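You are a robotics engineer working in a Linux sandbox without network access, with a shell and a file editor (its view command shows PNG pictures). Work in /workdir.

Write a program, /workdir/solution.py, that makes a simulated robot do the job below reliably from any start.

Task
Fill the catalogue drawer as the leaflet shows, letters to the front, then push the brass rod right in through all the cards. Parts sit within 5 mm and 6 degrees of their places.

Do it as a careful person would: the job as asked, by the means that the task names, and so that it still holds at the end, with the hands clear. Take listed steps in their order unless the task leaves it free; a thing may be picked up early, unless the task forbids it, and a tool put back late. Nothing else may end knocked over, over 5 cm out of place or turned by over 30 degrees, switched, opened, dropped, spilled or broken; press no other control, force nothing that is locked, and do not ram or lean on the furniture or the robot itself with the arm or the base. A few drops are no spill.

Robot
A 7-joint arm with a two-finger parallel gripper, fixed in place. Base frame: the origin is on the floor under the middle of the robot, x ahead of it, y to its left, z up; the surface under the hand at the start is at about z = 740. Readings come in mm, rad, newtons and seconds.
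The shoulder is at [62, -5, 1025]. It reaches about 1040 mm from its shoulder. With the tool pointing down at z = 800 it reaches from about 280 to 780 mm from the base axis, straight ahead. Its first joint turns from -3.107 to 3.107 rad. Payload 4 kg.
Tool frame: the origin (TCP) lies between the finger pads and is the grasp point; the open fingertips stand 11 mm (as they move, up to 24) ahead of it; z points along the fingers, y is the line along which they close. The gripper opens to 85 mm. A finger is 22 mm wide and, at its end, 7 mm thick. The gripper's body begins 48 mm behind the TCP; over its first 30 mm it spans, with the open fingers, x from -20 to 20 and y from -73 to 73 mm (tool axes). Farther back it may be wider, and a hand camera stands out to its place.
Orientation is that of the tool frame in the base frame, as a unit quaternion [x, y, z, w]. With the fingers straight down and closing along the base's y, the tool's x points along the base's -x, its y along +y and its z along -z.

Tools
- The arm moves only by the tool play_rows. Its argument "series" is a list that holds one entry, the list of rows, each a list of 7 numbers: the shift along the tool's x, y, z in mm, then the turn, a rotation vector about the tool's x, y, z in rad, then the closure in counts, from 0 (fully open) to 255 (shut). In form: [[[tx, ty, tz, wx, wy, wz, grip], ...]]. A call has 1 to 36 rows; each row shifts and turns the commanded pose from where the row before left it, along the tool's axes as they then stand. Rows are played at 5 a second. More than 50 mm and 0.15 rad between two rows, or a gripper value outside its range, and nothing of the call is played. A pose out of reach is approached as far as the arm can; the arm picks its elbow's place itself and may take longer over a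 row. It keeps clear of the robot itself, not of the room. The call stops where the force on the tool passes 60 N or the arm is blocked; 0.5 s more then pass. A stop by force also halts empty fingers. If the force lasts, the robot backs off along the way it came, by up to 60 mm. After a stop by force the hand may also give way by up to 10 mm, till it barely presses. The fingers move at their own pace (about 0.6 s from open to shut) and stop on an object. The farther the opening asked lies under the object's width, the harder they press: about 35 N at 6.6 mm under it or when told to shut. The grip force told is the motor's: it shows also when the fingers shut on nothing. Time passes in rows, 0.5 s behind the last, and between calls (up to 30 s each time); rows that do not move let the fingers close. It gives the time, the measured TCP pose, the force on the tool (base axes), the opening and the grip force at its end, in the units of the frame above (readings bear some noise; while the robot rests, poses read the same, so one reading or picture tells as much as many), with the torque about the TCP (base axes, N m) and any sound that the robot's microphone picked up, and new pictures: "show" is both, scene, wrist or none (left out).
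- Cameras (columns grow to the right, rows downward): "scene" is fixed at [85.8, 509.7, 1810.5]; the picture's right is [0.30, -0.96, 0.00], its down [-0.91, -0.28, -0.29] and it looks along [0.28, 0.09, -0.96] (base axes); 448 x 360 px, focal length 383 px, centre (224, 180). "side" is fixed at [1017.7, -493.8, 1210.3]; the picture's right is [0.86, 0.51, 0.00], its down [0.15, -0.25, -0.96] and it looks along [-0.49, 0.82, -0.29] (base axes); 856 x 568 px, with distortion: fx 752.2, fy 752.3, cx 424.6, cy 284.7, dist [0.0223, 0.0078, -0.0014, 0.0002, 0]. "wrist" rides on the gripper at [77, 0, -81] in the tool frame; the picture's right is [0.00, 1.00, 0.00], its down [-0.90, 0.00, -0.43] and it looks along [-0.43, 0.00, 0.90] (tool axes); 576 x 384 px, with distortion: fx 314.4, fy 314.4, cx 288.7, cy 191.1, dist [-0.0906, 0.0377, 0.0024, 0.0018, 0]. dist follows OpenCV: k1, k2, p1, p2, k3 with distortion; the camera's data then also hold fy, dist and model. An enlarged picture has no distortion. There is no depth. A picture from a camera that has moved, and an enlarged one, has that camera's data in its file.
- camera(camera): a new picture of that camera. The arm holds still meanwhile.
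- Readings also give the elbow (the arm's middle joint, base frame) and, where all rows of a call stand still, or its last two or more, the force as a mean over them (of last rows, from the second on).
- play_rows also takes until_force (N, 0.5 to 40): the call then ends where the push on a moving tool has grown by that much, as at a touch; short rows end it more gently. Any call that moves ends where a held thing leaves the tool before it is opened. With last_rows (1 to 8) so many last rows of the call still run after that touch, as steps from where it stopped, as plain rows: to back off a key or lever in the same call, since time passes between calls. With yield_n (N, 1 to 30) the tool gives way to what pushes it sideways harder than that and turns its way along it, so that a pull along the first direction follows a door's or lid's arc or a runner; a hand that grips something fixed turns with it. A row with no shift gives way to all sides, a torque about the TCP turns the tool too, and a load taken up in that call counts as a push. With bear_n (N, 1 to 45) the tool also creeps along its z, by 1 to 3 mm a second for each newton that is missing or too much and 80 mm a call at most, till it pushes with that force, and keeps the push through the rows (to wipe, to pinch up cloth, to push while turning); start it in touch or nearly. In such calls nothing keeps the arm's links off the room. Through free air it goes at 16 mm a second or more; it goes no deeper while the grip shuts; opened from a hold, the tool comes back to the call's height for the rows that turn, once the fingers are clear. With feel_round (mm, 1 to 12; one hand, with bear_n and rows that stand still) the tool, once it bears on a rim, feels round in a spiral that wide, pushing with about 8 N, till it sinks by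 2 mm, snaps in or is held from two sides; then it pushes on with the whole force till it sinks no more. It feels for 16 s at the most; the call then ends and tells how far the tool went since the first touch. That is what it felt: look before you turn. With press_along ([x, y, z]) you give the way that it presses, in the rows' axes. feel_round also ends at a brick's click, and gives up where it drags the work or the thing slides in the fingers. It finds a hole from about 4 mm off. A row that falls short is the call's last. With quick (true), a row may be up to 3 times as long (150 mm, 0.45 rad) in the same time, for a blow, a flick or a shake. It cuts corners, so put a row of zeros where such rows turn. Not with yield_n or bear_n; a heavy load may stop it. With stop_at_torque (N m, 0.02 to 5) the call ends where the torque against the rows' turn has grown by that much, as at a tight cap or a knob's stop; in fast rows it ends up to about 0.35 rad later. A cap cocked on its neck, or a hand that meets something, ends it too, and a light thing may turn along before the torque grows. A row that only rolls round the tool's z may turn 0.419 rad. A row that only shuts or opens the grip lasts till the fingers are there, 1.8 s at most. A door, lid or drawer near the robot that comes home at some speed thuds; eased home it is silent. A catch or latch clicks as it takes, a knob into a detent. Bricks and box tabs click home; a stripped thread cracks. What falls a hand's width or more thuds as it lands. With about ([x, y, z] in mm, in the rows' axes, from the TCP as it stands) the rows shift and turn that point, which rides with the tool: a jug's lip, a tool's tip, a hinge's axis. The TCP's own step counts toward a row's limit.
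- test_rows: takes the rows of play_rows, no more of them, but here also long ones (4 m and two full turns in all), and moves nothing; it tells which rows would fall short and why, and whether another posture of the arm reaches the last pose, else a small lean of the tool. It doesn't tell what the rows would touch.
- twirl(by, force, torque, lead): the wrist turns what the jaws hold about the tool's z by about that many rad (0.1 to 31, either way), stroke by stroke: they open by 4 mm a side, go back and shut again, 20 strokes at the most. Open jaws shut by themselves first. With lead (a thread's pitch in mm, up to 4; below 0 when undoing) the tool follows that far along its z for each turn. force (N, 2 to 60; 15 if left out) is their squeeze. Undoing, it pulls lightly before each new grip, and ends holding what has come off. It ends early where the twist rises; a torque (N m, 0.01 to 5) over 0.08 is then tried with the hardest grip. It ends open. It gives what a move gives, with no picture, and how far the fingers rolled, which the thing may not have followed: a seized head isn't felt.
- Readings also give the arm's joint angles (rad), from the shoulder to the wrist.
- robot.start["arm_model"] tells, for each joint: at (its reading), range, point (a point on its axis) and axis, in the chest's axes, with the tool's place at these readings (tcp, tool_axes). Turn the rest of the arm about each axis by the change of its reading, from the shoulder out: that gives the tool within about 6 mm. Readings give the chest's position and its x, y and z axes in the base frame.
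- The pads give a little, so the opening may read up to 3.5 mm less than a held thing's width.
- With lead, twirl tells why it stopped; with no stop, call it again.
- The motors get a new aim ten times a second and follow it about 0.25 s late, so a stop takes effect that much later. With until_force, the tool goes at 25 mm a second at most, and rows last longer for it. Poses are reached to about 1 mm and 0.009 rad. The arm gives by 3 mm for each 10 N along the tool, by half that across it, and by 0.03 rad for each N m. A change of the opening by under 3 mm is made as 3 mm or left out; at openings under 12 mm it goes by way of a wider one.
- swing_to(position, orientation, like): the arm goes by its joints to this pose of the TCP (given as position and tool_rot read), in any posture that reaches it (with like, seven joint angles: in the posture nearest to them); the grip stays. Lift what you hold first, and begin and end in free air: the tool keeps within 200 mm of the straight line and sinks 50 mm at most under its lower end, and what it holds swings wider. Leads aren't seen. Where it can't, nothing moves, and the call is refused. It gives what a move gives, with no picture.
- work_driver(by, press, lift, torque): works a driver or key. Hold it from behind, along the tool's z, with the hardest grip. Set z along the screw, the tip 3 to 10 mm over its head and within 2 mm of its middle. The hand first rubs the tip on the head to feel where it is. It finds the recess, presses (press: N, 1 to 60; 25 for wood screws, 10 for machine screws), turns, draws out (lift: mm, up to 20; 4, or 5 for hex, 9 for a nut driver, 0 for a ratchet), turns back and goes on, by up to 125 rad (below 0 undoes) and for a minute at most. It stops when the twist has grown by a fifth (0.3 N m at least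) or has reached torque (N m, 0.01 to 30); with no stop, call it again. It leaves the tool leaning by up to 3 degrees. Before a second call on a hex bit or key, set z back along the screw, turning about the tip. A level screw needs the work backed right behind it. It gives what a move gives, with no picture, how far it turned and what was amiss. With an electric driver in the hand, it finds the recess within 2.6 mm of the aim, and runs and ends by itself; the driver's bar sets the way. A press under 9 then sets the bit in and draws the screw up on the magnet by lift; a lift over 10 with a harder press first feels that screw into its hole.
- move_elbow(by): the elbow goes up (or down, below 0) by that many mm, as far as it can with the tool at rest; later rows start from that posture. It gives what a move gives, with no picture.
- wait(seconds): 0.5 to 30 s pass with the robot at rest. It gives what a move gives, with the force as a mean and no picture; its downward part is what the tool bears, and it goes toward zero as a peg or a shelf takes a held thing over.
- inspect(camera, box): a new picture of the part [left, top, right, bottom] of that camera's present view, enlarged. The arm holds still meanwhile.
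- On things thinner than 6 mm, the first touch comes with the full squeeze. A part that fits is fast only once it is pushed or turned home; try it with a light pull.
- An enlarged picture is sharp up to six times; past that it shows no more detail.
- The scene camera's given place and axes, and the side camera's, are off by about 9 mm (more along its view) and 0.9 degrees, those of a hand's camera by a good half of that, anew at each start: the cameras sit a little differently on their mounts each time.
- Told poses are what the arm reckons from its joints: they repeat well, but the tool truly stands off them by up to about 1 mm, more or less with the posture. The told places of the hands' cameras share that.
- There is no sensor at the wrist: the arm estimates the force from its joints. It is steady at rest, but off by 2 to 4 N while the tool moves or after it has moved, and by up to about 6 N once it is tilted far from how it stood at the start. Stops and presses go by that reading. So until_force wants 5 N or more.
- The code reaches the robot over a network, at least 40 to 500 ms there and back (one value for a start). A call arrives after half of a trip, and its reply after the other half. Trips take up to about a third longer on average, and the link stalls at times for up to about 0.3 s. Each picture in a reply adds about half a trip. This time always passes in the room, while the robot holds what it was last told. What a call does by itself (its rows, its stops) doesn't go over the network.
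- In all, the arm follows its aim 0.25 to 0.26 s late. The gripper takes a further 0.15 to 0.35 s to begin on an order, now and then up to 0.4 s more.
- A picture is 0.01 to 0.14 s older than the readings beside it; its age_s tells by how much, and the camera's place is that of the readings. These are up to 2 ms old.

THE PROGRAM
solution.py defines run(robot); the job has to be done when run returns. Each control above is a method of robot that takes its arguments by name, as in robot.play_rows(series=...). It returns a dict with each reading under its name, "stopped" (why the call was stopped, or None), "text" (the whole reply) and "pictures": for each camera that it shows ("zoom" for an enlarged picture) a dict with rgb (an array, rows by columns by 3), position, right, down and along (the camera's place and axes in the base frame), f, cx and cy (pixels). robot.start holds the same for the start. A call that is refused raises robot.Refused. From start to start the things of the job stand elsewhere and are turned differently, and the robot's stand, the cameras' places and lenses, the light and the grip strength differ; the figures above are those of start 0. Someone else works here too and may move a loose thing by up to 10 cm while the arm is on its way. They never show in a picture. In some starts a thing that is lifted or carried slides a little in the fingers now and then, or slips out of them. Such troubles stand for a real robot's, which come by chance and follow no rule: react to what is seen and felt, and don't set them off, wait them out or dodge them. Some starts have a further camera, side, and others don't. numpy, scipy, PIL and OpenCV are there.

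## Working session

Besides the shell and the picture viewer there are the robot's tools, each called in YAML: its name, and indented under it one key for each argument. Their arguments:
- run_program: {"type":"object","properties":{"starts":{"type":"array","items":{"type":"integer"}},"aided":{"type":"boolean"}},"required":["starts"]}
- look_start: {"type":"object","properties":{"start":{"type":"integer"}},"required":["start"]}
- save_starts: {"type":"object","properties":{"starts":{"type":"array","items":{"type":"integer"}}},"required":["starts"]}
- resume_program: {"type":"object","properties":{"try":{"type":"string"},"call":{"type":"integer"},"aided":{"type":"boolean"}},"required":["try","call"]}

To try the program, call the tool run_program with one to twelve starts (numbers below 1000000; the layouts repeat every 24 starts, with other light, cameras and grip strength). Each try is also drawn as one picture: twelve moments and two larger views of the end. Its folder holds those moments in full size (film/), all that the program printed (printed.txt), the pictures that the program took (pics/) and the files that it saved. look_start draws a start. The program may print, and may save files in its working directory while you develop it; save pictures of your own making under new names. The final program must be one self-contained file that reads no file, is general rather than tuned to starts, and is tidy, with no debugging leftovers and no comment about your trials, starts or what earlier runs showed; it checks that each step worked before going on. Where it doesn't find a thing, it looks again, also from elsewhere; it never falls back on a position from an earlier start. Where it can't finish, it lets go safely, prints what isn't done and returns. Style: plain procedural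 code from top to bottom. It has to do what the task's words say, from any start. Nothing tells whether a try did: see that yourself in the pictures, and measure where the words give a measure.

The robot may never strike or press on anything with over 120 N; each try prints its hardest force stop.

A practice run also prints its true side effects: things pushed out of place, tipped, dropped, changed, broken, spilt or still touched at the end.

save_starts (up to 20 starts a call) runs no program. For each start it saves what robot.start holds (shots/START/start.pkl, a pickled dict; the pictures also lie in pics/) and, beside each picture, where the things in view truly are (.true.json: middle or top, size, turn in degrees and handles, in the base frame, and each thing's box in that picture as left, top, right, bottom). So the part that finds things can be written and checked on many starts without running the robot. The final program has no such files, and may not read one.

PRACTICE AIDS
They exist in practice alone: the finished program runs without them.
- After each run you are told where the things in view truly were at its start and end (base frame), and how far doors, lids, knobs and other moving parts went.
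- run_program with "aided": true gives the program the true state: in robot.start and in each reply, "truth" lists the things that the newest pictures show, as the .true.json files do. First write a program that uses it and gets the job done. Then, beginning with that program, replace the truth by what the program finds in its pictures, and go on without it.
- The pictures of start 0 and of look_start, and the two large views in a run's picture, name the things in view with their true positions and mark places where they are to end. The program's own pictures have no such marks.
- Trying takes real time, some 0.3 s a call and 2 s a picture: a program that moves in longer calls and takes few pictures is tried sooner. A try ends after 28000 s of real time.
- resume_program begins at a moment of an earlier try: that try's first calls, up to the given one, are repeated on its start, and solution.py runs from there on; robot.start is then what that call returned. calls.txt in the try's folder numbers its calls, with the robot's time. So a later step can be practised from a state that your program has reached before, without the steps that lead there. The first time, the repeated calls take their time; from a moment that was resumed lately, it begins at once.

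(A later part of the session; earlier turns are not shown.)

```bash
cd /workdir && cat src/10_head.py src/20_move.py src/25_shapes.py
```

```text
"""Fill the card catalogue drawer as its leaflet shows and push the brass rod home.

Lengths are in mm and angles in degrees. A pose is a pair (R, p) in the base frame.
A thing's own frame has its origin in the middle of its underside, x along its
width, y towards its back and z up.
"""
from itertools import permutations

import cv2
import numpy as np
from scipy.spatial.transform import Rotation
from scipy.stats import theilslopes

TABLE = 740.0
BOARD = TABLE + 12.0
CLEAR, SWING_CLEAR = TABLE + 140.0, TABLE + 175.0
SHOULDER = np.array([62.0, 0.0, 1025.0])
UPPER_ARM, FOREARM, WRIST_BACK = 420.8, 314.4, 309.5
ACROSS, BACK, UP = np.eye(3)
FINGERS_DOWN = np.diag([-1.0, 1.0, -1.0])
CAMERA_AT = np.array([77.0, 0.0, -81.0])
CAMERA_ALONG = np.array([-0.4305, 0.0, 0.9025])
CAMERA_FOOT = np.array([60.0, 0.0, -68.0])
CAMERA_LEAN = 25.5
SHUT = -10.0
CELL = 2.5
CHART_CELL, CHART_HALF = 4.0, 280

# Sets of views that cover the table: the bearing and distance of the spot looked at, the heading and the slant.
SURVEYS = ([(12, 480, -15, 25), (-32, 480, -15, 25), (-33, 570, 180, -20), (-4, 570, 180, -20), (25, 570, 180, -20)],
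           [(side, 600, 120, 8) for side in (25, -4, -33)], [(side, 720, 180, -25) for side in (-33, -4, 25)])

# A tint is (log red over green, log brightness, log blue over green).
PAPER, WOOD = (0.12, 0.0, -0.2), (0.34, 0.0, -0.52)

# The packs in the leaflet's order, from front to back: the place of the tab across the pack, and the tint.
PACKS = {"red": (-42.5, (1.0, -1.06, -0.36)), "yellow": (0.0, (0.27, -0.1, -1.22)),
         "green": (42.5, (-0.32, -0.42, -0.62)), "blue": (-42.5, (-0.24, -0.64, 0.3)),
         "pink": (0.0, (0.45, -0.26, 0.03)), "grey": (42.5, (0.11, -0.47, -0.08))}
PACK_THICK, PACK_HIGH = 22.0, 75.0
FOLLOWER_THICK, FOLLOWER_HIGH = 30.0, 70.0
HALF_WIDE = 62.5

# The rod: half its length, where along it the knob and the knob's neck end, and its slope when it lies flat.
ROD_HALF, ROD_KNOB, ROD_NECK, ROD_SAG = 108.5, -86.5, -78.5, 1.7
ROD_HOME = ROD_HALF - ROD_NECK

# The drawer: outer and inner faces along y, and the heights of floor, rim and front.
FRONT_OUT, FRONT_IN, BACK_IN, BACK_OUT = -94.5, -80.5, 84.5, 94.5
FLOOR, RIM, FRONT_HIGH, HOLE_HIGH = 8.0, 50.0, 98.0, 19.0

arm = {}
things = {}
held = {}
stowed = []
table = {"tried": []}
mount = np.zeros(6)


class Trouble(Exception):
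    """A step did not work and cannot be made good."""


# ---------------------------------------------------------------- geometry

def turn(axis, degrees):
    axis = np.eye(3)["xyz".index(axis)] if isinstance(axis, str) else axis / np.linalg.norm(axis)
    return Rotation.from_rotvec(axis * np.radians(degrees)).as_matrix()


def chain(a, b):
    return a[0] @ b[0], a[0] @ b[1] + a[1]


def inverse(a):
    return a[0].T, -a[0].T @ a[1]


def at(pose, points):
    return np.asarray(points, float) @ pose[0].T + pose[1]


def local(pose, points):
    return (np.asarray(points, float) - pose[1]) @ pose[0]


def raised(pose, by):
    return pose[0], pose[1] + by * UP


def shifted(pose, x=0.0, y=0.0, z=0.0):
    """The pose, moved along its own axes."""
    return pose[0], at(pose, [x, y, z])


def bearing(v):
    return np.degrees(np.arctan2(v[1], v[0]))


def azimuth(p):
    return bearing(p - SHOULDER)


def radius(p):
    return np.hypot(*(p[:2] - SHOULDER[:2]))


def nearest_angle(angle, to=0.0):
    return to + (angle - to + 180) % 360 - 180


def angle_between(Ra, Rb):
    return np.degrees(Rotation.from_matrix(Ra.T @ Rb).magnitude())


def hand_axes(heading, pitch=0.0):
    """Fingers down and the camera looking along the heading; pitch tips the fingers that way."""
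    return turn("z", heading) @ turn("y", -pitch) @ FINGERS_DOWN


def lean_and_heading(R):
    axis = np.cross(-UP, R[:, 2])
    size = np.linalg.norm(axis)
    lean = axis / max(size, 1e-9) * np.arctan2(size, -R[2, 2])
    return lean, bearing((Rotation.from_rotvec(-lean).as_matrix() @ R @ FINGERS_DOWN)[:, 0])


def stretch(pose):
    """The distance of the wrist from the shoulder."""
    return np.linalg.norm(at(pose, [0, 0, -WRIST_BACK]) - SHOULDER)


def tip_ahead(width):
    """How far the fingertips stand ahead of the TCP at this opening."""
    return np.interp(width, [0, 22, 45, 65, 85], [24.4, 24.2, 22, 18, 11])


# ---------------------------------------------------------------- moving

def note(reply):
    """Keep the readings, and follow the commanded pose, which the arm meets only to about 1 mm."""
    pose = Rotation.from_quat(reply["tool_rot"]).as_matrix(), np.array(reply["position"], float)
    aim = arm.get("aim", pose)
    lost = reply["stopped"] or np.linalg.norm(aim[1] - pose[1]) > 4 or angle_between(aim[0], pose[0]) > 1.5
    share = 1.0 if lost else 0.25
    towards = Rotation.from_matrix(pose[0] @ aim[0].T).as_rotvec()
    arm["aim"] = Rotation.from_rotvec(share * towards).as_matrix() @ aim[0], aim[1] + share * (pose[1] - aim[1])
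    arm.update(pose=pose, width=reply["width"], force=np.array(reply["wrist_force"]),
               joints=np.degrees(reply["joint angles"]), stopped=reply["stopped"])
    return reply


def path(poses, step, swing, about):
    """Close poses from the present aim through the given ones.

    The point "about", in the tool's frame, goes in straight lines.
    """
    lean, heading = lean_and_heading(arm["aim"][0])
    p = at(arm["aim"], about)
    out = []
    for pose in poses:
        goal, (goal_lean, goal_heading) = at(pose, about), lean_and_heading(pose[0])
        goal_heading = nearest_angle(goal_heading, heading)
        sweep = np.degrees(np.linalg.norm(goal_lean - lean)) + abs(goal_heading - heading)
        length = np.linalg.norm(goal - p) + np.radians(sweep) * np.linalg.norm(about)
        count = int(np.ceil(max(length / step, sweep / swing) - 0.001))
        for t in np.arange(1, count + 1) / count:
            R = Rotation.from_rotvec(lean + t * (goal_lean - lean)).as_matrix()
            R = R @ hand_axes(heading + t * (goal_heading - heading))
            out.append((R, p + t * (goal - p) - R @ about))
        lean, heading, p = goal_lean, goal_heading, goal
    return out


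def move(robot, *poses, width=None, step=40.0, swing=8.0, touch=None, about=(0, 0, 0)):
    """Move through the poses, at most step mm and swing degrees a row. True if it got there."""
    if width is not None:
        arm["grip"] = float(np.clip(255 * (1 - width / 85.3), 0, 255))
    points = path(poses, step, swing, about) or [arm["aim"]]
    extra = {"until_force": touch} if touch else {}
    for first in range(0, len(points), 36):
        rows, last = [], arm["aim"]
        for point in points[first:first + 36]:
            R, shift = chain(inverse(last), point)
            rows.append([float(v) for v in (*shift, *Rotation.from_matrix(R).as_rotvec(), arm["grip"])])
            last = point
        reply = robot.play_rows(series=[rows], **extra)
        arm["aim"] = last
        note(reply)
        if arm["stopped"] or np.linalg.norm(arm["pose"][1] - last[1]) > 6:
            log('   move short', arm['stopped'], rel(last, arm['pose']), r1(arm['force']), r1(reply['joint angles'], 2))  #dbg
            return False
    return True


def jaws(robot, width):
    """Set the opening with the arm at rest; returns the opening read."""
    arm["grip"] = float(np.clip(255 * (1 - width / 85.3), 0, 255))
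    note(robot.play_rows(series=[[[0.0] * 6 + [arm["grip"]]] * 2]))
    return arm["width"]


def holding():
    return bool(held) and arm["width"] > 1.2


def dropped():
    return bool(held) and not holding()


def within_reach(pose):
    """The pose, drawn in towards the robot or pushed out as far as the arm's length asks."""
    R, p = pose
    outward = turn("z", azimuth(p))[:, 0]
    for _ in range(80):
        if stretch((R, p)) < 275:
            p = p + 3 * outward + 2 * UP
        elif spare_reach((R, p)) < 2:
            p = p - 4 * outward
    return R, p


def overhead(pose, height=CLEAR):
    """The pose, raised until the hand and what it holds are above everything on the table."""
    points = np.vstack([finger_points(22), body_points(22), *(extent(name, held[name]) for name in held)])
    return within_reach(raised(pose, max(0.0, height - at(pose, points)[:, 2].min())))


def posture(pose):
    """The joint angles for this pose of the hand, with the elbow on top."""
    wrist = at(pose, [0, 0, -WRIST_BACK]) - SHOULDER
    far, side = np.linalg.norm(wrist), bearing(wrist)
    lift, drop = (np.degrees(np.arccos(np.clip((far ** 2 + near ** 2 - other ** 2) / (2 * far * near), -1, 1)))
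                  for near, other in ((UPPER_ARM, FOREARM), (FOREARM, UPPER_ARM)))
    slope = np.degrees(np.arccos(wrist[2] / far)) + drop
    x, y, z = (turn("z", side) @ turn("y", slope)).T @ pose[0][:, 2]
    twist = bearing([x, y]) if x > -0.2 * abs(y) else bearing([-x, -y])
    bend = bearing([z, turn("z", twist)[:, 0] @ [x, y, 0]])
    rest = (turn("z", side) @ turn("y", slope) @ turn("z", twist) @ turn("y", bend)).T @ pose[0]
    return np.array([side, slope - lift - drop, 0, lift + drop, -twist, bend, nearest_angle(180 - bearing(rest[:, 0]))])


def swing_over(robot, pose, width):
    """Rise, and go by the joints to a pose high over the given one, or near it. This keeps the arm from winding up."""
    pose = overhead(pose, SWING_CLEAR)
    if not move(robot, overhead(arm["aim"], SWING_CLEAR), width=width) and arm["stopped"]:
        return
    for share in (0, 0.2, 0.4, 0.7):
        about = turn("z", share * (table["bearing"] - posture(pose)[0]))
        R, p = about @ pose[0], SHOULDER + about @ (pose[1] - SHOULDER)
        try:
            reply = robot.swing_to(position=p.tolist(), orientation=Rotation.from_matrix(R).as_quat().tolist(),
                                   like=np.radians(np.clip(posture((R, p)), -174, 174)).tolist())
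        except robot.Refused as refusal:
            log('  swing not possible', share, refusal, r1(posture((R, p))))  #dbg
            continue
        arm["aim"] = R, p
        note(reply)
        return


def travel(robot, goal, width=None):
    """Go up, across and down to the goal. True if it got there."""
    change = np.abs(posture(overhead(goal)) - arm["joints"])
    gentle = held and change[6] < 150 and goal[0][:, 2] @ arm["aim"][0][:, 2] > 0.8
    for by_joints in (change.max() > 50 and not gentle, True):
        if by_joints and not dropped():
            swing_over(robot, goal, width)
        if not dropped() and move(robot, overhead(arm["aim"]), overhead(goal), goal, width=width):
            return True
    return False


# ---------------------------------------------------------------- shapes
# A shape has boxes (its solid parts), edges, rounds (start, end and the radius at each)
# and patches (points on a face, the face's outward normal, its tint and how loosely that holds).

def lattice(*values):
    """Every combination of the values, one to a row."""
    return np.array(np.meshgrid(*values), float).reshape(len(values), -1).T


def box_edges(box):
    low, high = np.array(box[0::2], float), np.array(box[1::2], float)
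    edges = []
    for axis in range(3):
        for corner in np.ndindex(2, 2, 2):
            if corner[axis] == 0:
                start = np.where(corner, high, low)
                edges.append((start, np.where(np.arange(3) == axis, high, start)))
    return edges


def drawer_shape():
    front = (-75.5, 75.5, FRONT_OUT, FRONT_IN, 0, FRONT_HIGH)
    boxes = [front, (-71.5, -63.5, FRONT_IN, BACK_OUT, 0, RIM), (63.5, 71.5, FRONT_IN, BACK_OUT, 0, RIM),
             (-71.5, 71.5, BACK_IN, BACK_OUT, 0, RIM), (-71.5, 71.5, FRONT_IN, BACK_OUT, 0, FLOOR)]
    edges = [edge for edge in box_edges(front) if edge[1][2] > 0]
    for x, y, z in ((71.5, BACK_OUT, RIM), (63.5, BACK_IN, RIM), (63.5, BACK_IN, FLOOR)):
        edges += [((-x, FRONT_IN, z), (-x, y, z)), ((x, FRONT_IN, z), (x, y, z)), ((-x, y, z), (x, y, z))]
    edges += [((x, BACK_OUT, 0), (x, BACK_OUT, RIM)) for x in (-71.5, 71.5)]
    edges.append(((-63.5, FRONT_IN, FLOOR), (63.5, FRONT_IN, FLOOR)))
    patches = [(lattice([x], [-50, 0, 50], [RIM]), UP, WOOD, 1) for x in (-67.5, 67.5)]
    patches.append((lattice([-50, 0, 50], [-87.5], [FRONT_HIGH]), UP, WOOD, 1))
    return {"boxes": boxes, "edges": edges, "rounds": [], "patches": patches}


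def pack_shape(tab, tint):
    body = (-HALF_WIDE, HALF_WIDE, -11, 11, 0, PACK_HIGH)
    edges = box_edges(body)
    for start, end in edges:
        if start[1] == end[1] == -11 and start[2] == PACK_HIGH:
            start[1] = end[1] = -9.8
    for x in (-41, -27, 27, 41):
        edges += [((x, -9.8, z), (x, 11, z)) for z in (0, PACK_HIGH)] + [((x, 11, 0), (x, 11, PACK_HIGH))]
    guide = np.add(tint, [0, -0.4, 0])
    patches = [(lattice([tab - 14, tab + 14], [y], [81, 86]), way * BACK, guide, 2) for y, way in ((-11, -1), (-9.8, 1))]
    for x, colour in ((-52, PAPER), (-34, tint), (0, PAPER), (34, tint), (52, PAPER)):
        patches += [(lattice([x - 2, x + 2], [-2, 2, 6], [PACK_HIGH]), UP, colour, 1),
                    (lattice([x - 2, x + 2], [-2, 2, 6], [0]), -UP, colour, 1),
                    (lattice([x], [11], [40, 50, 60]), BACK, colour, 1),
                    (lattice([x], [-11], [40, 50, 60]), -BACK, guide, 1)]
    return {"boxes": [body, (tab - 20, tab + 20, -11, -9.8, PACK_HIGH - 1, 91)], "edges": edges, "rounds": [],
            "patches": patches}


def follower_shape():
    body = (-HALF_WIDE, HALF_WIDE, -15, 15, 0, FOLLOWER_HIGH)
    knob = [((0, 0, FOLLOWER_HIGH), (0, 0, 86), 7, 7), ((0, 0, 87), (0, 0, 99), 11, 11)]
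    patches = [(lattice([x - 10, x + 10], [-6, 6], [FOLLOWER_HIGH]), UP, WOOD, 1) for x in (-40, 40)]
    for way in (-1, 1):
        patches += [(lattice([x - 10, x + 10], [15 * way], [25, 50]), way * BACK, WOOD, 1.2) for x in (-40, 40)]
        patches += [(lattice([-1, 1], [15 * way], [10, 12]), way * BACK, np.add(WOOD, [0.2, -1.1, -0.3]), 2.5),
                    (lattice([-2, 2], [11 * way], [91, 95]), way * BACK, WOOD, 1.2)]
    return {"boxes": [body, (-5, 5, -5, 5, FOLLOWER_HIGH, 86), (-7.5, 7.5, -7.5, 7.5, 86, 100)],
            "edges": box_edges(body), "rounds": knob, "patches": patches}


def rod_shape():
    """The rod's origin is on its axis, half way along; its tip lies towards y."""
    parts = ((-ROD_HALF, ROD_KNOB, 8, 8), (ROD_KNOB, ROD_NECK, 7.6, 5.7), (ROD_NECK, ROD_HALF - 6, 2.5, 2.5),
             (ROD_HALF - 6, ROD_HALF, 2.5, 0.5))
    return {"boxes": [(-5.5, 5.5, -ROD_HALF, ROD_KNOB, -5.5, 5.5), (-1.7, 1.7, ROD_KNOB, ROD_HALF - 5, -1.7, 1.7)],
            "edges": [((-3, y, z), (3, y, z)) for y, z in ((-ROD_HALF, 7.5), (ROD_NECK, 5.3))],
            "rounds": [((0, a, 0), (0, b, 0), first, last) for a, b, first, last in parts], "patches": []}


def hand_boxes(width):
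    """Boxes in the tool's frame that enclose the fingers and their links."""
    inner, tip = width / 2, tip_ahead(width)
    boxes = []
    for low, high, half, z0, z1 in ((inner - 1, inner + 14, 12.5, tip - 38, tip + 1.5),
                                    (min(inner, 8) - 2, inner + 31, 19, -60, tip - 36)):
        boxes += [(-half, half, low, high, z0, z1), (-half, half, -high, -low, z0, z1)]
    return boxes


SHAPES = {"drawer": drawer_shape(), "follower": follower_shape(), "rod": rod_shape()}
SHAPES.update({name: pack_shape(tab, tint) for name, (tab, tint) in PACKS.items()})
```

```bash
cd /workdir && cat src/30_fit.py src/35_search.py
```

```text
# ---------------------------------------------------------------- fitting shapes to pictures

def snap(robot, zoom=1.0, centre=None):
    """An undistorted picture from the hand camera, enlarged round a point if one is given."""
    wide, high = arm["frame"]
    half = np.array([wide, high]) / zoom / 2
    middle = np.array([wide, high]) / 2
    if centre is not None:
        x, y, z = local(arm["pose"], centre) - CAMERA_AT
        depth = np.array([x, y, z]) @ CAMERA_ALONG
        middle = middle + arm["focal"] / depth * np.array([y, CAMERA_ALONG[0] * z - CAMERA_ALONG[2] * x])
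    middle = np.clip(middle, half, [wide, high] - half)
    reply = robot.inspect(camera="wrist", box=[float(v) for v in (*(middle - half), *(middle + half))])
    return prepare(reply["pictures"]["zoom"], arm["pose"], arm["width"])


def prepare(shot, tool, width):
    u, _, v = np.linalg.svd(np.column_stack([shot["right"], shot["down"], shot["along"]]))
    return {"told": (u @ v, np.array(shot["position"], float)), "f": shot["f"], "tool": tool, "width": width,
            "carried": {name: chain(tool, pose) for name, pose in held.items()},
            "centre": np.array([shot["cx"], shot["cy"]]) - 0.5,
            "image": cv2.GaussianBlur(shot["rgb"].astype(np.float32), (0, 0), 0.7)}


def eye(picture):
    """The camera's pose, corrected for the way it sits on its mount."""
    return chain(picture["told"], (Rotation.from_rotvec(mount[3:]).as_matrix(), mount[:3]))


def project(picture, points):
    seen = local(eye(picture), points)
    return picture["centre"] + picture["f"] * seen[..., :2] / np.maximum(seen[..., 2:], 1.0)


def behind(origin, points, pose, boxes):
    """Which points are hidden from the origin by the boxes."""
    origin, rays = local(pose, origin), (points - origin) @ pose[0]
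    rays[np.abs(rays) < 1e-9] = 1e-9
    hidden = np.zeros(len(points), bool)
    for box in boxes:
        a, b = (np.array(box[0::2]) + 0.15 - origin) / rays, (np.array(box[1::2]) - 0.15 - origin) / rays
        enter, leave = np.minimum(a, b).max(1), np.maximum(a, b).min(1)
        hidden |= (enter < leave) & (enter < 1) & (leave > 0)
    return hidden


def visible(picture, points, scene, margin=6):
    origin, pixels = eye(picture)[1], project(picture, points)
    shown = (pixels > margin).all(1) & (pixels < np.array(picture["image"].shape[1::-1]) - margin).all(1)
    shown &= ~behind(origin, points, picture["tool"], hand_boxes(picture["width"]))
    for name, pose in {**picture["carried"], **scene}.items():
        shown &= ~behind(origin, points, pose, SHAPES[name]["boxes"])
    return shown


def outline(name, pose, origin, spacing=5.0, least=3):
    """Points along a thing's edges as seen from the origin, their directions and the numbers of their edges."""
    edges = list(SHAPES[name]["edges"])
    for start, end, first, last in SHAPES[name]["rounds"]:
        side = np.cross(np.subtract(end, start), local(pose, origin) - start + 1e-3)
        side /= np.linalg.norm(side)
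        edges += [(start + sign * first * side, end + sign * last * side) for sign in (1, -1)]
    start, end = np.array(edges, float).transpose(1, 0, 2)
    lengths = np.linalg.norm(end - start, axis=1)
    counts = np.maximum(least, (lengths / spacing).astype(int))
    numbers = np.repeat(np.arange(len(edges)), counts)
    shares = np.concatenate([(np.arange(count) + 0.8) / (count + 0.6) for count in counts])
    spans = (end - start)[numbers]
    return at(pose, start[numbers] + shares[:, None] * spans), spans / lengths[numbers, None] @ pose[0].T, numbers


def colours_at(picture, pixels):
    pixels = pixels.astype(np.float32)
    return cv2.remap(picture["image"], pixels[..., 0], pixels[..., 1], cv2.INTER_LINEAR,
                     borderMode=cv2.BORDER_REPLICATE)


def match_edges(picture, name, scene, reach):
    """For each visible edge point: how far across the picture's edge lies (pixels) and how clear it is."""
    origin = eye(picture)[1]
    points, ways, _ = outline(name, scene[name], origin, *((12.0, 8) if name in picture["carried"] else ()))
    shown = visible(picture, points, scene)
    points, ways = points[shown], ways[shown]
    if len(points) < 4:
        return None
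    pixels = project(picture, points)
    along = project(picture, points + ways) - pixels
    along /= np.linalg.norm(along, axis=1, keepdims=True) + 1e-9
    across = along[:, ::-1] * [-1, 1]
    scale = picture["f"] / np.linalg.norm(points - origin, axis=1)
    span = np.clip(reach * np.median(scale), 2.0, 40.0)
    steps = np.arange(-np.ceil(span) - 1.5, np.ceil(span) + 1.6, 0.5)
    line = pixels[:, None] + steps[None, :, None] * across[:, None]
    profile = np.mean([colours_at(picture, line + k * along[:, None]) for k in (-3, -1.5, 0, 1.5, 3)], axis=0)
    slope = np.linalg.norm(profile[:, 2:] - profile[:, :-2], axis=2)
    clear = slope / (np.linalg.norm(profile[:, 1:-1], axis=2) + 45)
    steps = steps[1:-1]
    peak = (slope[:, 1:-1] >= slope[:, :-2]) & (slope[:, 1:-1] >= slope[:, 2:])
    merit = np.sqrt(clear[:, 1:-1]) * peak * np.exp(-0.5 * (steps[1:-1] / span) ** 2)
    rows, best = np.arange(len(points)), merit.argmax(1) + 1
    before, top, after = slope[rows, best - 1], slope[rows, best], slope[rows, best + 1]
    offset = steps[best] + 0.5 * np.clip(0.5 * (before - after) / np.minimum(before - 2 * top + after, -1e-6), -1, 1)
    weight = np.clip((clear[rows, best] - 0.012) / 0.05, 0, 1) * (merit.max(1) > 0)
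    return {"points": points, "across": across, "offset": offset, "weight": weight, "scale": scale}


RESTING = np.array([20, 20, 1e-3, 1e-6, 1e-6, 0.2])
LEVEL = np.array([20, 20, 8, 1e-6, 1e-6, 0.2])
LOOSE = np.array([10, 10, 10, 0.15, 0.15, 0.15])
PINCHED = np.array([0.6, 0.8, 3, 0.005, 0.05, 0.005])
HELD_FAST = np.array([0.6, 0.8, 0.5, 0.005, 0.003, 0.005])
BY_KNOB = np.array([2.5, 0.8, 3, 0.03, 0.06, 0.05])
MOUNT_PLAY = np.array([5, 5, 9, 0.009, 0.009, 0.009])


def fit(pictures, scene, play, reaches=(4, 3, 2, 1.5, 1, 1), calibrate=False):
    """Move the things named in play, as far as their play allows, until their edges meet the pictures'.

    The poses in scene are updated. Returns for each thing the share of its visible
    edges that is met, and the number of points that meet.
    """
    names = list(play)
    size = 6 * len(names) + 6
    spread = np.concatenate([play[name] for name in names] + [MOUNT_PLAY if calibrate else MOUNT_PLAY * 1e-6])
    moved = np.concatenate([np.zeros(size - 6), mount * calibrate])
    pads, met = shifted(pictures[0]["tool"], z=8), {}
    for reach in reaches:
        frames = {name: pads if name in pictures[0]["carried"] else (np.eye(3), scene[name][1]) for name in names}
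        blocks, met = [], {name: [0.0, 1e-9] for name in names}
        for picture in pictures:
            R, origin = eye(picture)
            for index, name in enumerate(names):
                found = match_edges(picture, name, scene, reach)
                if found is None:
                    continue
                seen, across = (found["points"] - origin) @ R, found["across"]
                pull = np.column_stack([across, -(across * seen[:, :2]).sum(1) / seen[:, 2]])
                pull *= picture["f"] / seen[:, 2:]
                outside = pull @ R.T
                slopes = np.zeros((len(seen), size))
                axes, pivot = frames[name]
                slopes[:, 6 * index:6 * index + 3] = outside @ axes
                slopes[:, 6 * index + 3:6 * index + 6] = np.cross(found["points"] - pivot, outside) @ axes
                slopes[:, -6:] = -np.column_stack([pull, np.cross(seen, pull)])
                blur = np.maximum(0.4, 0.3 * reach * found["scale"])
                blocks.append((slopes, found["offset"], found["weight"], blur))
                close = np.abs(found["offset"]) < np.maximum(1.0, 0.8 * reach * found["scale"])
                met[name][0] += (found["weight"] * close).sum()
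                met[name][1] += len(seen)
        if not blocks:
            break
        slopes, offset, weight, blur = (np.concatenate(part) for part in zip(*blocks))
        slopes, change = slopes * spread, np.zeros(size)
        for widen in (3, 2, 1, 1):
            trust = weight / (1 + ((offset - slopes @ change) / (widen * blur)) ** 2) / (3 * blur) ** 2
            change = np.linalg.solve(slopes.T @ (slopes * trust[:, None]) + np.eye(size),
                                     slopes.T @ (trust * offset) - moved / spread)
        change *= spread
        moved += change
        for index, name in enumerate(names):
            shift, twist = change[6 * index:6 * index + 6].reshape(2, 3)
            step = chain(frames[name], (Rotation.from_rotvec(twist).as_matrix(), shift))
            scene[name] = chain(step, chain(inverse(frames[name]), scene[name]))
        if calibrate:
            mount[:] += change[-6:]
    return {name: (round(float(count / total), 2), int(count)) for name, (count, total) in met.items()}


def viewpoint(target, heading, slant, distance):
    """The hand's pose for a look at the target; slant is the view's angle from straight down, along the heading."""
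    R = hand_axes(heading, slant - CAMERA_LEAN)
    return R, target - R @ (CAMERA_AT + distance * CAMERA_ALONG)


# ---------------------------------------------------------------- finding things

def edge_field(image, faint=0.04):
    """Each pixel's edge as a complex number: twice its direction as the angle, its clearness (0 to 1) as the size."""
    logs = np.log(image + 14)
    grey = logs.mean(2)
    tensor, power = 0, 0
    for layer in (0.55 * grey, logs[..., 0] - logs[..., 1], logs[..., 2] - logs[..., 1]):
        slope = cv2.Sobel(layer, cv2.CV_32F, 1, 0) / 8 + 1j * cv2.Sobel(layer, cv2.CV_32F, 0, 1) / 8
        tensor, power = tensor + slope ** 2, power + np.abs(slope) ** 2
    return (tensor / (power + faint ** 2)).astype(np.complex64)


def shift_search(pictures, name, scene, reach=21.0, swing=6.0):
    """Slide and turn a resting thing to where its edges meet the pictures' best."""
    R, p = scene[name]
    shifts = np.arange(-reach, reach + 0.1, 1.5)
    shifts = np.stack(np.meshgrid(shifts, shifts, [0.0]), -1).reshape(-1, 3)
    angles = np.arange(-swing, swing + 0.1, 1.5)
    score = np.zeros((len(angles), len(shifts)))
    for picture in pictures:
        origin = eye(picture)[1]
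        points, ways, _ = outline(name, (R, p), origin)
        shown = np.flatnonzero(visible(picture, points, scene))[::2]
        if len(shown) < 4:
            continue
        points, ways = points[shown], ways[shown]
        scale = picture["f"] / np.linalg.norm(p - origin)
        shrink = min(1.0, 1.1 / scale)
        field = edge_field(cv2.resize(picture["image"], None, fx=shrink, fy=shrink, interpolation=cv2.INTER_AREA))
        field = np.pad(field, 1)
        for index, angle in enumerate(angles):
            turned = at((turn("z", angle), p), points - p)
            along = project(picture, turned + ways @ turn("z", angle).T) - project(picture, turned)
            along = along[:, 0] + 1j * along[:, 1]
            pixels = ((project(picture, turned + shifts[:, None]) + 0.5) * shrink + 1).astype(int)
            found = field[np.clip(pixels[..., 1], 0, field.shape[0] - 1), np.clip(pixels[..., 0], 0, field.shape[1] - 1)]
            score[index] -= (found * np.conj(along / np.abs(along)) ** 2).real.sum(1)
    index, best = np.unravel_index(score.argmax(), score.shape)
    if score.max() > 0:
        scene[name] = turn("z", angles[index]) @ R, p + shifts[best]



def tints(colours):
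    logs = np.log(colours + 4.0)
    return logs - logs[..., 1:2] * [1, 0, 1]


def brassiness(colours):
    """Near 0 for the table, cork and wood, and up to 0.7 for brass."""
    red, _, blue = np.moveaxis(tints(colours), -1, 0)
    return np.clip(np.minimum(-blue - 1.3 * red, 0.8 * (red - blue - 0.4)), 0, 0.7)


def knob_contrast(picture, scene, slides):
    """By how much the knob is more like brass than what lies round it, with the rod slid along by these amounts.

    None if the knob is hidden.
    """
    sight = local(scene["rod"], eye(picture)[1]) + ROD_HALF * BACK
    end = -ROD_HALF - 7 * abs(sight[1]) / np.hypot(sight[0], sight[2])
    along, across = np.linspace(end + 0.5, ROD_KNOB, 12), np.arange(-6, 7, 2)
    parts = (lattice(across, along, [0]), lattice([-12], along, [0]), lattice([12], along, [0]),
             lattice(across, end - np.arange(0.5, 6), [0]))
    if not visible(picture, at(scene["rod"], parts[0]), without("rod", scene)).all():
        return None
    parts = [project(picture, at(scene["rod"], part + np.outer(slides, BACK)[:, None])) for part in parts]
    knob, left, right, beyond = (brassiness(colours_at(picture, part)).mean(1) for part in parts)
    return knob - 0.6 * np.maximum(left, right) - 0.4 * beyond


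def slide_to_knob(pictures, scene, slides):
    """Slide the rod along its length to where its knob shows best."""
    contrasts = [knob_contrast(picture, scene, slides) for picture in pictures]
    contrasts = [contrast for contrast in contrasts if contrast is not None]
    if contrasts:
        scene["rod"] = shifted(scene["rod"], y=slides[np.argmax(sum(contrasts))])


def colour_error(pictures, name, scene):
    """How ill the thing's colours suit the pictures: about 1 where they do, and 12 at worst."""
    errors = []
    if name == "rod":
        contrasts = [knob_contrast(picture, scene, [0]) for picture in pictures]
        errors = [1 + 11 * np.clip(1 - contrast[0] / 0.3, 0, 1) ** 2 for contrast in contrasts if contrast is not None]
    for picture in pictures:
        rows, slacks = [], []
        for points, normal, tint, slack in SHAPES[name]["patches"]:
            points, normal = at(scene[name], points), scene[name][0] @ normal
            sight = eye(picture)[1] - points[0]
            if sight @ normal < 0.17 * np.linalg.norm(sight):
                continue
            shown = visible(picture, points + 0.3 * normal, scene)
            if shown.mean() >= 0.5:
                seen = np.median(colours_at(picture, project(picture, points[shown])[None])[0], axis=0)
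                shade = 1 - normal[2]
                rows.append(tints(seen) - tint - shade * np.array([0.08, -0.55, -0.08]))
                slacks.append(slack * (1 + 0.7 * shade))
        if len(rows) > 1:
            rows, slacks = np.array(rows), np.array(slacks)
            rows[:, 1] -= np.median(rows[slacks < 1.5 * slacks.min(), 1])
            shadow = np.interp(eye(picture)[1][2] - TABLE, [230, 300], [1, 0.1 if name in PACKS else 0.6])
            spread = np.array([0.1, 0.16, 0.11]) + shadow * np.array([0.06, 0.45, 0.07])
            errors += list(np.minimum(((rows / np.outer(slacks, spread)) ** 2).sum(1), 12))
    return np.mean(errors) if errors else 12.0


def pack_like(pictures, pose, scene):
    """Which pack's colours suit the pictures best in this pose."""
    return min(PACKS, key=lambda name: colour_error(pictures, name, {**scene, name: pose}))


def lies(name, fallen):
    """The ways in which a thing may rest: its axes, and its origin's height over the table or a board."""
    if name == "drawer":
        return [(np.eye(3), 0.0)]
    if name == "rod":
        return [(np.eye(3), 16.0), (turn("x", -ROD_SAG), 5.2)][:1 + fallen]
    half = (FOLLOWER_THICK if name == "follower" else PACK_THICK) / 2
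    ways = [(np.eye(3), 0.0), (turn("x", -90), half), (turn("x", 90), half),
            (turn("y", -90), HALF_WIDE), (turn("y", 90), HALF_WIDE)]
    return ways if fallen else ways[:2 if name == "follower" else 1]


def top_view(picture, corner, size, height, scene):
    """The picture laid flat on a level plane, CELL mm a pixel, and the part of it that the scene leaves open."""
    cells = np.stack([*np.meshgrid(*(corner[k] + CELL * np.arange(size) for k in (0, 1))),
                      np.full((size, size), height)], -1)
    scale = picture["f"] / (eye(picture)[1][2] - TABLE)
    soft = {"image": cv2.GaussianBlur(picture["image"], (0, 0), 0.3 * CELL * scale)}
    sparse = cells[1::3, 1::3]
    shown = visible(picture, sparse.reshape(-1, 3), scene).reshape(sparse.shape[:2]).astype(np.uint8)
    shown = cv2.resize(cv2.erode(shown, None), (size, size), interpolation=cv2.INTER_NEAREST)
    return colours_at(soft, project(picture, cells)), shown > 0


def top_lines(name, pose):
    """A thing's level lines as seen from above: their points, and 1 along x or -1 along y."""
    points, ways, numbers = outline(name, pose, 5000 * UP, 12)
    upper = ~behind(5000 * UP, points, pose, SHAPES[name]["boxes"]) & (points[:, 2] > 0.28 * points[:, 2].max())
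    lines = [points[upper & (numbers == number)] for number in set(numbers[upper])]
    return [(line, 1 if np.ptp(line[:, 0]) > np.ptp(line[:, 1]) else -1) for line in lines
            if np.ptp(line[:, :2], axis=0).max() > 10]


def proposals(picture, name, lie, scene, count=14):
    """Poses in which the thing's upper edges, seen from above, lie on edges of the picture."""
    R, lift = lie
    lines = top_lines(name, (R, lift * UP))
    levels = [12 * round(line[0][:, 2].mean() / 12) for line in lines]
    view, camera = eye(picture)
    reach = min(560.0, 1.2 * (camera[2] - TABLE))
    corner, size, pad = (camera + view[:, 2] * (camera[2] - TABLE))[:2] - reach, int(2 * reach / CELL), int(160 / CELL)
    fields, knobs = {}, np.zeros((size + 2 * pad,) * 2, np.float32)
    if name == "rod":
        image, shown = top_view(picture, corner, size, TABLE + 6 + lift, scene)
        knobs = np.pad(brassiness(image) * shown, pad)
        knobs = 25 * (cv2.GaussianBlur(knobs, (0, 0), 1.5) - cv2.GaussianBlur(knobs, (0, 0), 5))
    for level in set(levels):
        image, shown = top_view(picture, corner, size, TABLE + 6 + level, scene)
        field = (edge_field(image, 0.025) * shown).view(np.float32).reshape(size, size, 2)
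        fields[level] = np.pad(cv2.GaussianBlur(field, (0, 0), 0.7), ((pad, pad), (pad, pad), (0, 0)))
    best, best_yaw = np.zeros((size, size), np.float32), np.zeros((size, size))
    for yaw in range(0, 360 if name in ("drawer", "rod") else 180, 2 if name == "rod" else 3):
        double = np.radians(2 * yaw)
        along = {level: field @ np.float32([-np.cos(double), -np.sin(double)]) for level, field in fields.items()}
        x, y, _ = np.round((ROD_KNOB - 11) / CELL * turn("z", yaw)[:, 1]).astype(int) + pad
        score = knobs[y:y + size, x:x + size].copy()
        for (points, way), level in zip(lines, levels):
            offsets = np.round(points @ turn("z", yaw).T / CELL).astype(int) + pad
            total = sum(along[level][y:y + size, x:x + size] for x, y, _ in offsets)
            score += np.sqrt(np.maximum(way * total, 0))
        best_yaw[score > best] = yaw
        best = np.maximum(best, score)
    middle = R @ np.mean(np.reshape(SHAPES[name]["boxes"][0], (3, 2)), axis=1) * [1, 1, 0]
    found = []
    for _ in range(count):
        row, column = np.unravel_index(best.argmax(), best.shape)
        about = turn("z", best_yaw[row, column])
        place = np.r_[corner + CELL * np.array([column, row]), TABLE + 6 + lift]
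        found.append((about @ R, place))
        if name not in ("drawer", "rod"):
            found.append((turn("z", 180) @ about @ R, place + 2 * about @ middle))
        cv2.circle(best, (int(column), int(row)), int(18 / CELL), 0, -1)
    return found


def merit(pictures, name, scene, play, reaches, strict=0.07):
    """Fit the thing to the pictures and rate the result: over 0.4 for the real thing. Strict weighs the colours."""
    share, count = fit(pictures, scene, {name: play}, reaches)[name]
    if name == "rod":
        slide_to_knob(pictures, scene, np.arange(-15, 15.1, 0.5))
    arm['dbg'] = share, count, r1(colour_error(pictures, name, scene))  #dbg
    return share * count / (count + 12) - strict * colour_error(pictures, name, scene)


def same_place(a, b):
    return np.linalg.norm(a[1] - b[1]) < 15 and angle_between(a[0], b[0]) < 10


def glimpses(pictures, name, scene, fallen=False):
    """Poses that single pictures suggest, as (merit, pose, lift, picture), the likeliest first."""
    found = []
    for picture in pictures:
        for index, lie in enumerate(lies(name, fallen)):
            kind = ("red" if name in PACKS else name), index
            if kind not in picture:
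                picture[kind] = proposals(picture, kind[0], lie, scene)
            for pose in picture[kind]:
                trial = {**scene, name: pose}
                if name == "rod":
                    slide_to_knob([picture], trial, np.arange(-15, 15.1))
                if on_table(pose[1]) and colour_error([picture], name, trial) < 7:
                    worth = merit([picture], name, trial, LEVEL, (4, 3, 2, 1.5, 1))
                    found.append((worth, trial[name], lie[1], picture))
    return sorted(found, key=lambda item: -item[0])


def along_sight(picture, pose, height):
    """The pose, moved along the camera's line of sight to this height."""
    sight = pose[1] - eye(picture)[1]
    return pose[0], pose[1] + sight * (height - pose[1][2]) / sight[2]


def settled(name, picture, pose, lift):
    """The poses, along the camera's line of sight, in which the glimpsed thing would rest on something."""
    grounds = (TABLE,) if name == "drawer" else (BOARD,) if name == "rod" and lift > 10 else (TABLE, BOARD)
    if "drawer" in things and (np.abs(local(things["drawer"], pose[1])[:2]) < [40, 90]).all() and name != "rod":
        grounds = TABLE + FLOOR, TABLE + RIM
    return [along_sight(picture, pose, ground + lift) for ground in grounds]


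def candidates(pictures, name, scene, fallen=False):
    """Poses that all the pictures bear out, as (merit, pose), the likeliest first."""
    found, seen = [], []
    for _, pose, lift, picture in glimpses(pictures, name, scene, fallen):
        if len(seen) == 8 or any(same_place(pose, other) for other in seen):
            continue
        seen.append(pose)
        results = []
        for start in settled(name, picture, pose, lift):
            trial = {**scene, name: start}
            results.append((merit(pictures, name, trial, RESTING, (4, 3, 2, 1.5, 1)), trial[name]))
        found.append(max(results, key=lambda item: item[0]))
    return sorted(found, key=lambda item: -item[0])


def new_edges(picture, scene):
    """The picture's edge field without the edges of the known things, with an empty border."""
    known = np.zeros(picture["image"].shape[:2], np.uint8)
    for name, pose in scene.items():
        points = outline(name, pose, eye(picture)[1], 1.0)[0]
        columns, rows = np.round(project(picture, points[visible(picture, points, scene)])).astype(int).T
        known[rows, columns] = 1
    return np.pad(edge_field(picture["image"]) * (cv2.dilate(known, None) == 0), 1)


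def support(picture, starts, ends):
    """For many lines in space: how well the picture's new edges follow each, from 0 to 1."""
    first, last, field = project(picture, starts), project(picture, ends), picture["field"]
    pixels = (first + np.multiply.outer(np.linspace(0.1, 0.9, 7), last - first) + 1.5).astype(int)
    found = field[np.clip(pixels[..., 1], 0, field.shape[0] - 1), np.clip(pixels[..., 0], 0, field.shape[1] - 1)]
    way = np.angle((last - first) @ [1, 1j])
    return np.maximum(-(found.mean(0) * np.exp(-2j * way)).real, 0)


def space_lines(pictures, scene, lowest):
    """Straight edges in space that all the pictures bear out and that belong to nothing known, the best first."""
    heights, found = TABLE + lattice(range(0, 190, 3), range(0, 190, 3)), []
    for picture in pictures:
        R, origin = eye(picture)
        for ends in cv2.createLineSegmentDetector().detect(np.uint8(picture["image"].mean(2)))[0].reshape(-1, 2, 2):
            if np.linalg.norm(ends[1] - ends[0]) < 20:
                continue
            rays = np.column_stack([(ends - picture["centre"]) / picture["f"], [1, 1]]) @ R.T
            lines = origin + rays * ((heights - origin[2]) / rays[:, 2])[..., None]
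            scores = sum(np.sqrt(support(other, lines[:, 0], lines[:, 1])) for other in pictures)
            line = lines[scores.argmax()]
            middle = line.mean(0)
            known = any((np.abs(local(pose, middle) - np.mean(box, 1)) < np.ptp(box, 1) / 2 + 3).all()
                        for name, pose in scene.items() for box in np.reshape(SHAPES[name]["boxes"], (-1, 3, 2)))
            if not known and middle[2] > lowest and table["relief"][cell_of(middle)] < TABLE + 45:
                found.append((scores.max() ** 4 * np.linalg.norm(line[1] - line[0]) ** 0.5, line))
    return [line for _, line in sorted(found, key=lambda item: -item[0])]


def axes_along(line):
    """Axes with y along the line and x level."""
    way = line[1] - line[0]
    return turn("z", bearing(way) - 90) @ turn("x", bearing([np.hypot(*way[:2]), way[2]]))


def box_on(pictures, line, size):
    """Of the boxes of this size that have the line on an edge, the one that suits the pictures best.

    Returns its score, its axes and its middle.
    """
    frames = axes_along(line) @ Rotation.from_rotvec(np.outer(np.radians(np.arange(0, 360, 5)), BACK)).as_matrix()
    edges = np.array(box_edges(np.outer(size, [-0.5, 0.5]).ravel()))
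    middles, weights = edges.mean(1), np.linalg.norm(edges[:, 1] - edges[:, 0], axis=1) ** 0.5
    best = 0, None, None
    for order in permutations(range(3)):
        spans, R = size[list(order)], frames[:, :, np.argsort(order)]
        R = R * np.linalg.det(R[0])
        for slide in np.arange(2, np.linalg.norm(line[1] - line[0]) - spans[1] - 6, -4):
            centres = line[0] + frames @ (spans / 2 + slide * BACK)
            ends = centres[:, None, None] + np.einsum("nij,ekj->neki", R, edges)
            scores = 0
            for picture in pictures:
                sight = np.einsum("ni,nij->nj", eye(picture)[1] - centres, R)
                facing = (middles * sight[:, None] > middles ** 2).any(2)
                scores += (support(picture, ends[:, :, 0], ends[:, :, 1]) * facing) @ weights
            scores *= ends[..., 2].min((1, 2)) > TABLE - 5
            if scores.max() > best[0]:
                best = scores.max(), R[scores.argmax()], centres[scores.argmax()]
    return best


def tumbled(pictures, name, scene):
    """Poses, however tilted, that all the pictures bear out, as (merit, pose), the likeliest first."""
    pictures, starts, found = [{**picture, "field": new_edges(picture, scene)} for picture in pictures], [], []
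    if name == "rod":
        for line in space_lines(pictures, scene, TABLE)[:60]:
            for ends in (line, line[::-1]):
                trial = {**scene, name: (axes_along(ends), line.mean(0))}
                slide_to_knob(pictures, trial, np.arange(-110, 90))
                starts.append(trial[name])
    else:
        size = np.ptp(np.reshape(SHAPES[name]["boxes"][0], (3, 2)), 1)
        boxes = [box_on(pictures, line, size) for line in space_lines(pictures, scene, TABLE + 18)[:50]]
        for score, R, centre in sorted(boxes, key=lambda box: -box[0])[:14]:
            starts += [shifted((R * signs, centre), z=-size[2] / 2)
                       for signs in ([1, 1, 1], [1, -1, -1], [-1, 1, -1], [-1, -1, 1]) if score]
    for start in starts:
        trial = {**scene, name: start}
        if start[0][2, 2] > -0.45 and colour_error(pictures, name, trial) < 8:
            worth = merit(pictures, name, trial, LOOSE, (4, 3, 2, 1.5, 1, 1))
            R, p = trial[name]
            found.append((worth, (axes_along([p, p + R[:, 1]]) if name == "rod" else R, p)))
    return sorted(found, key=lambda item: -item[0])
```

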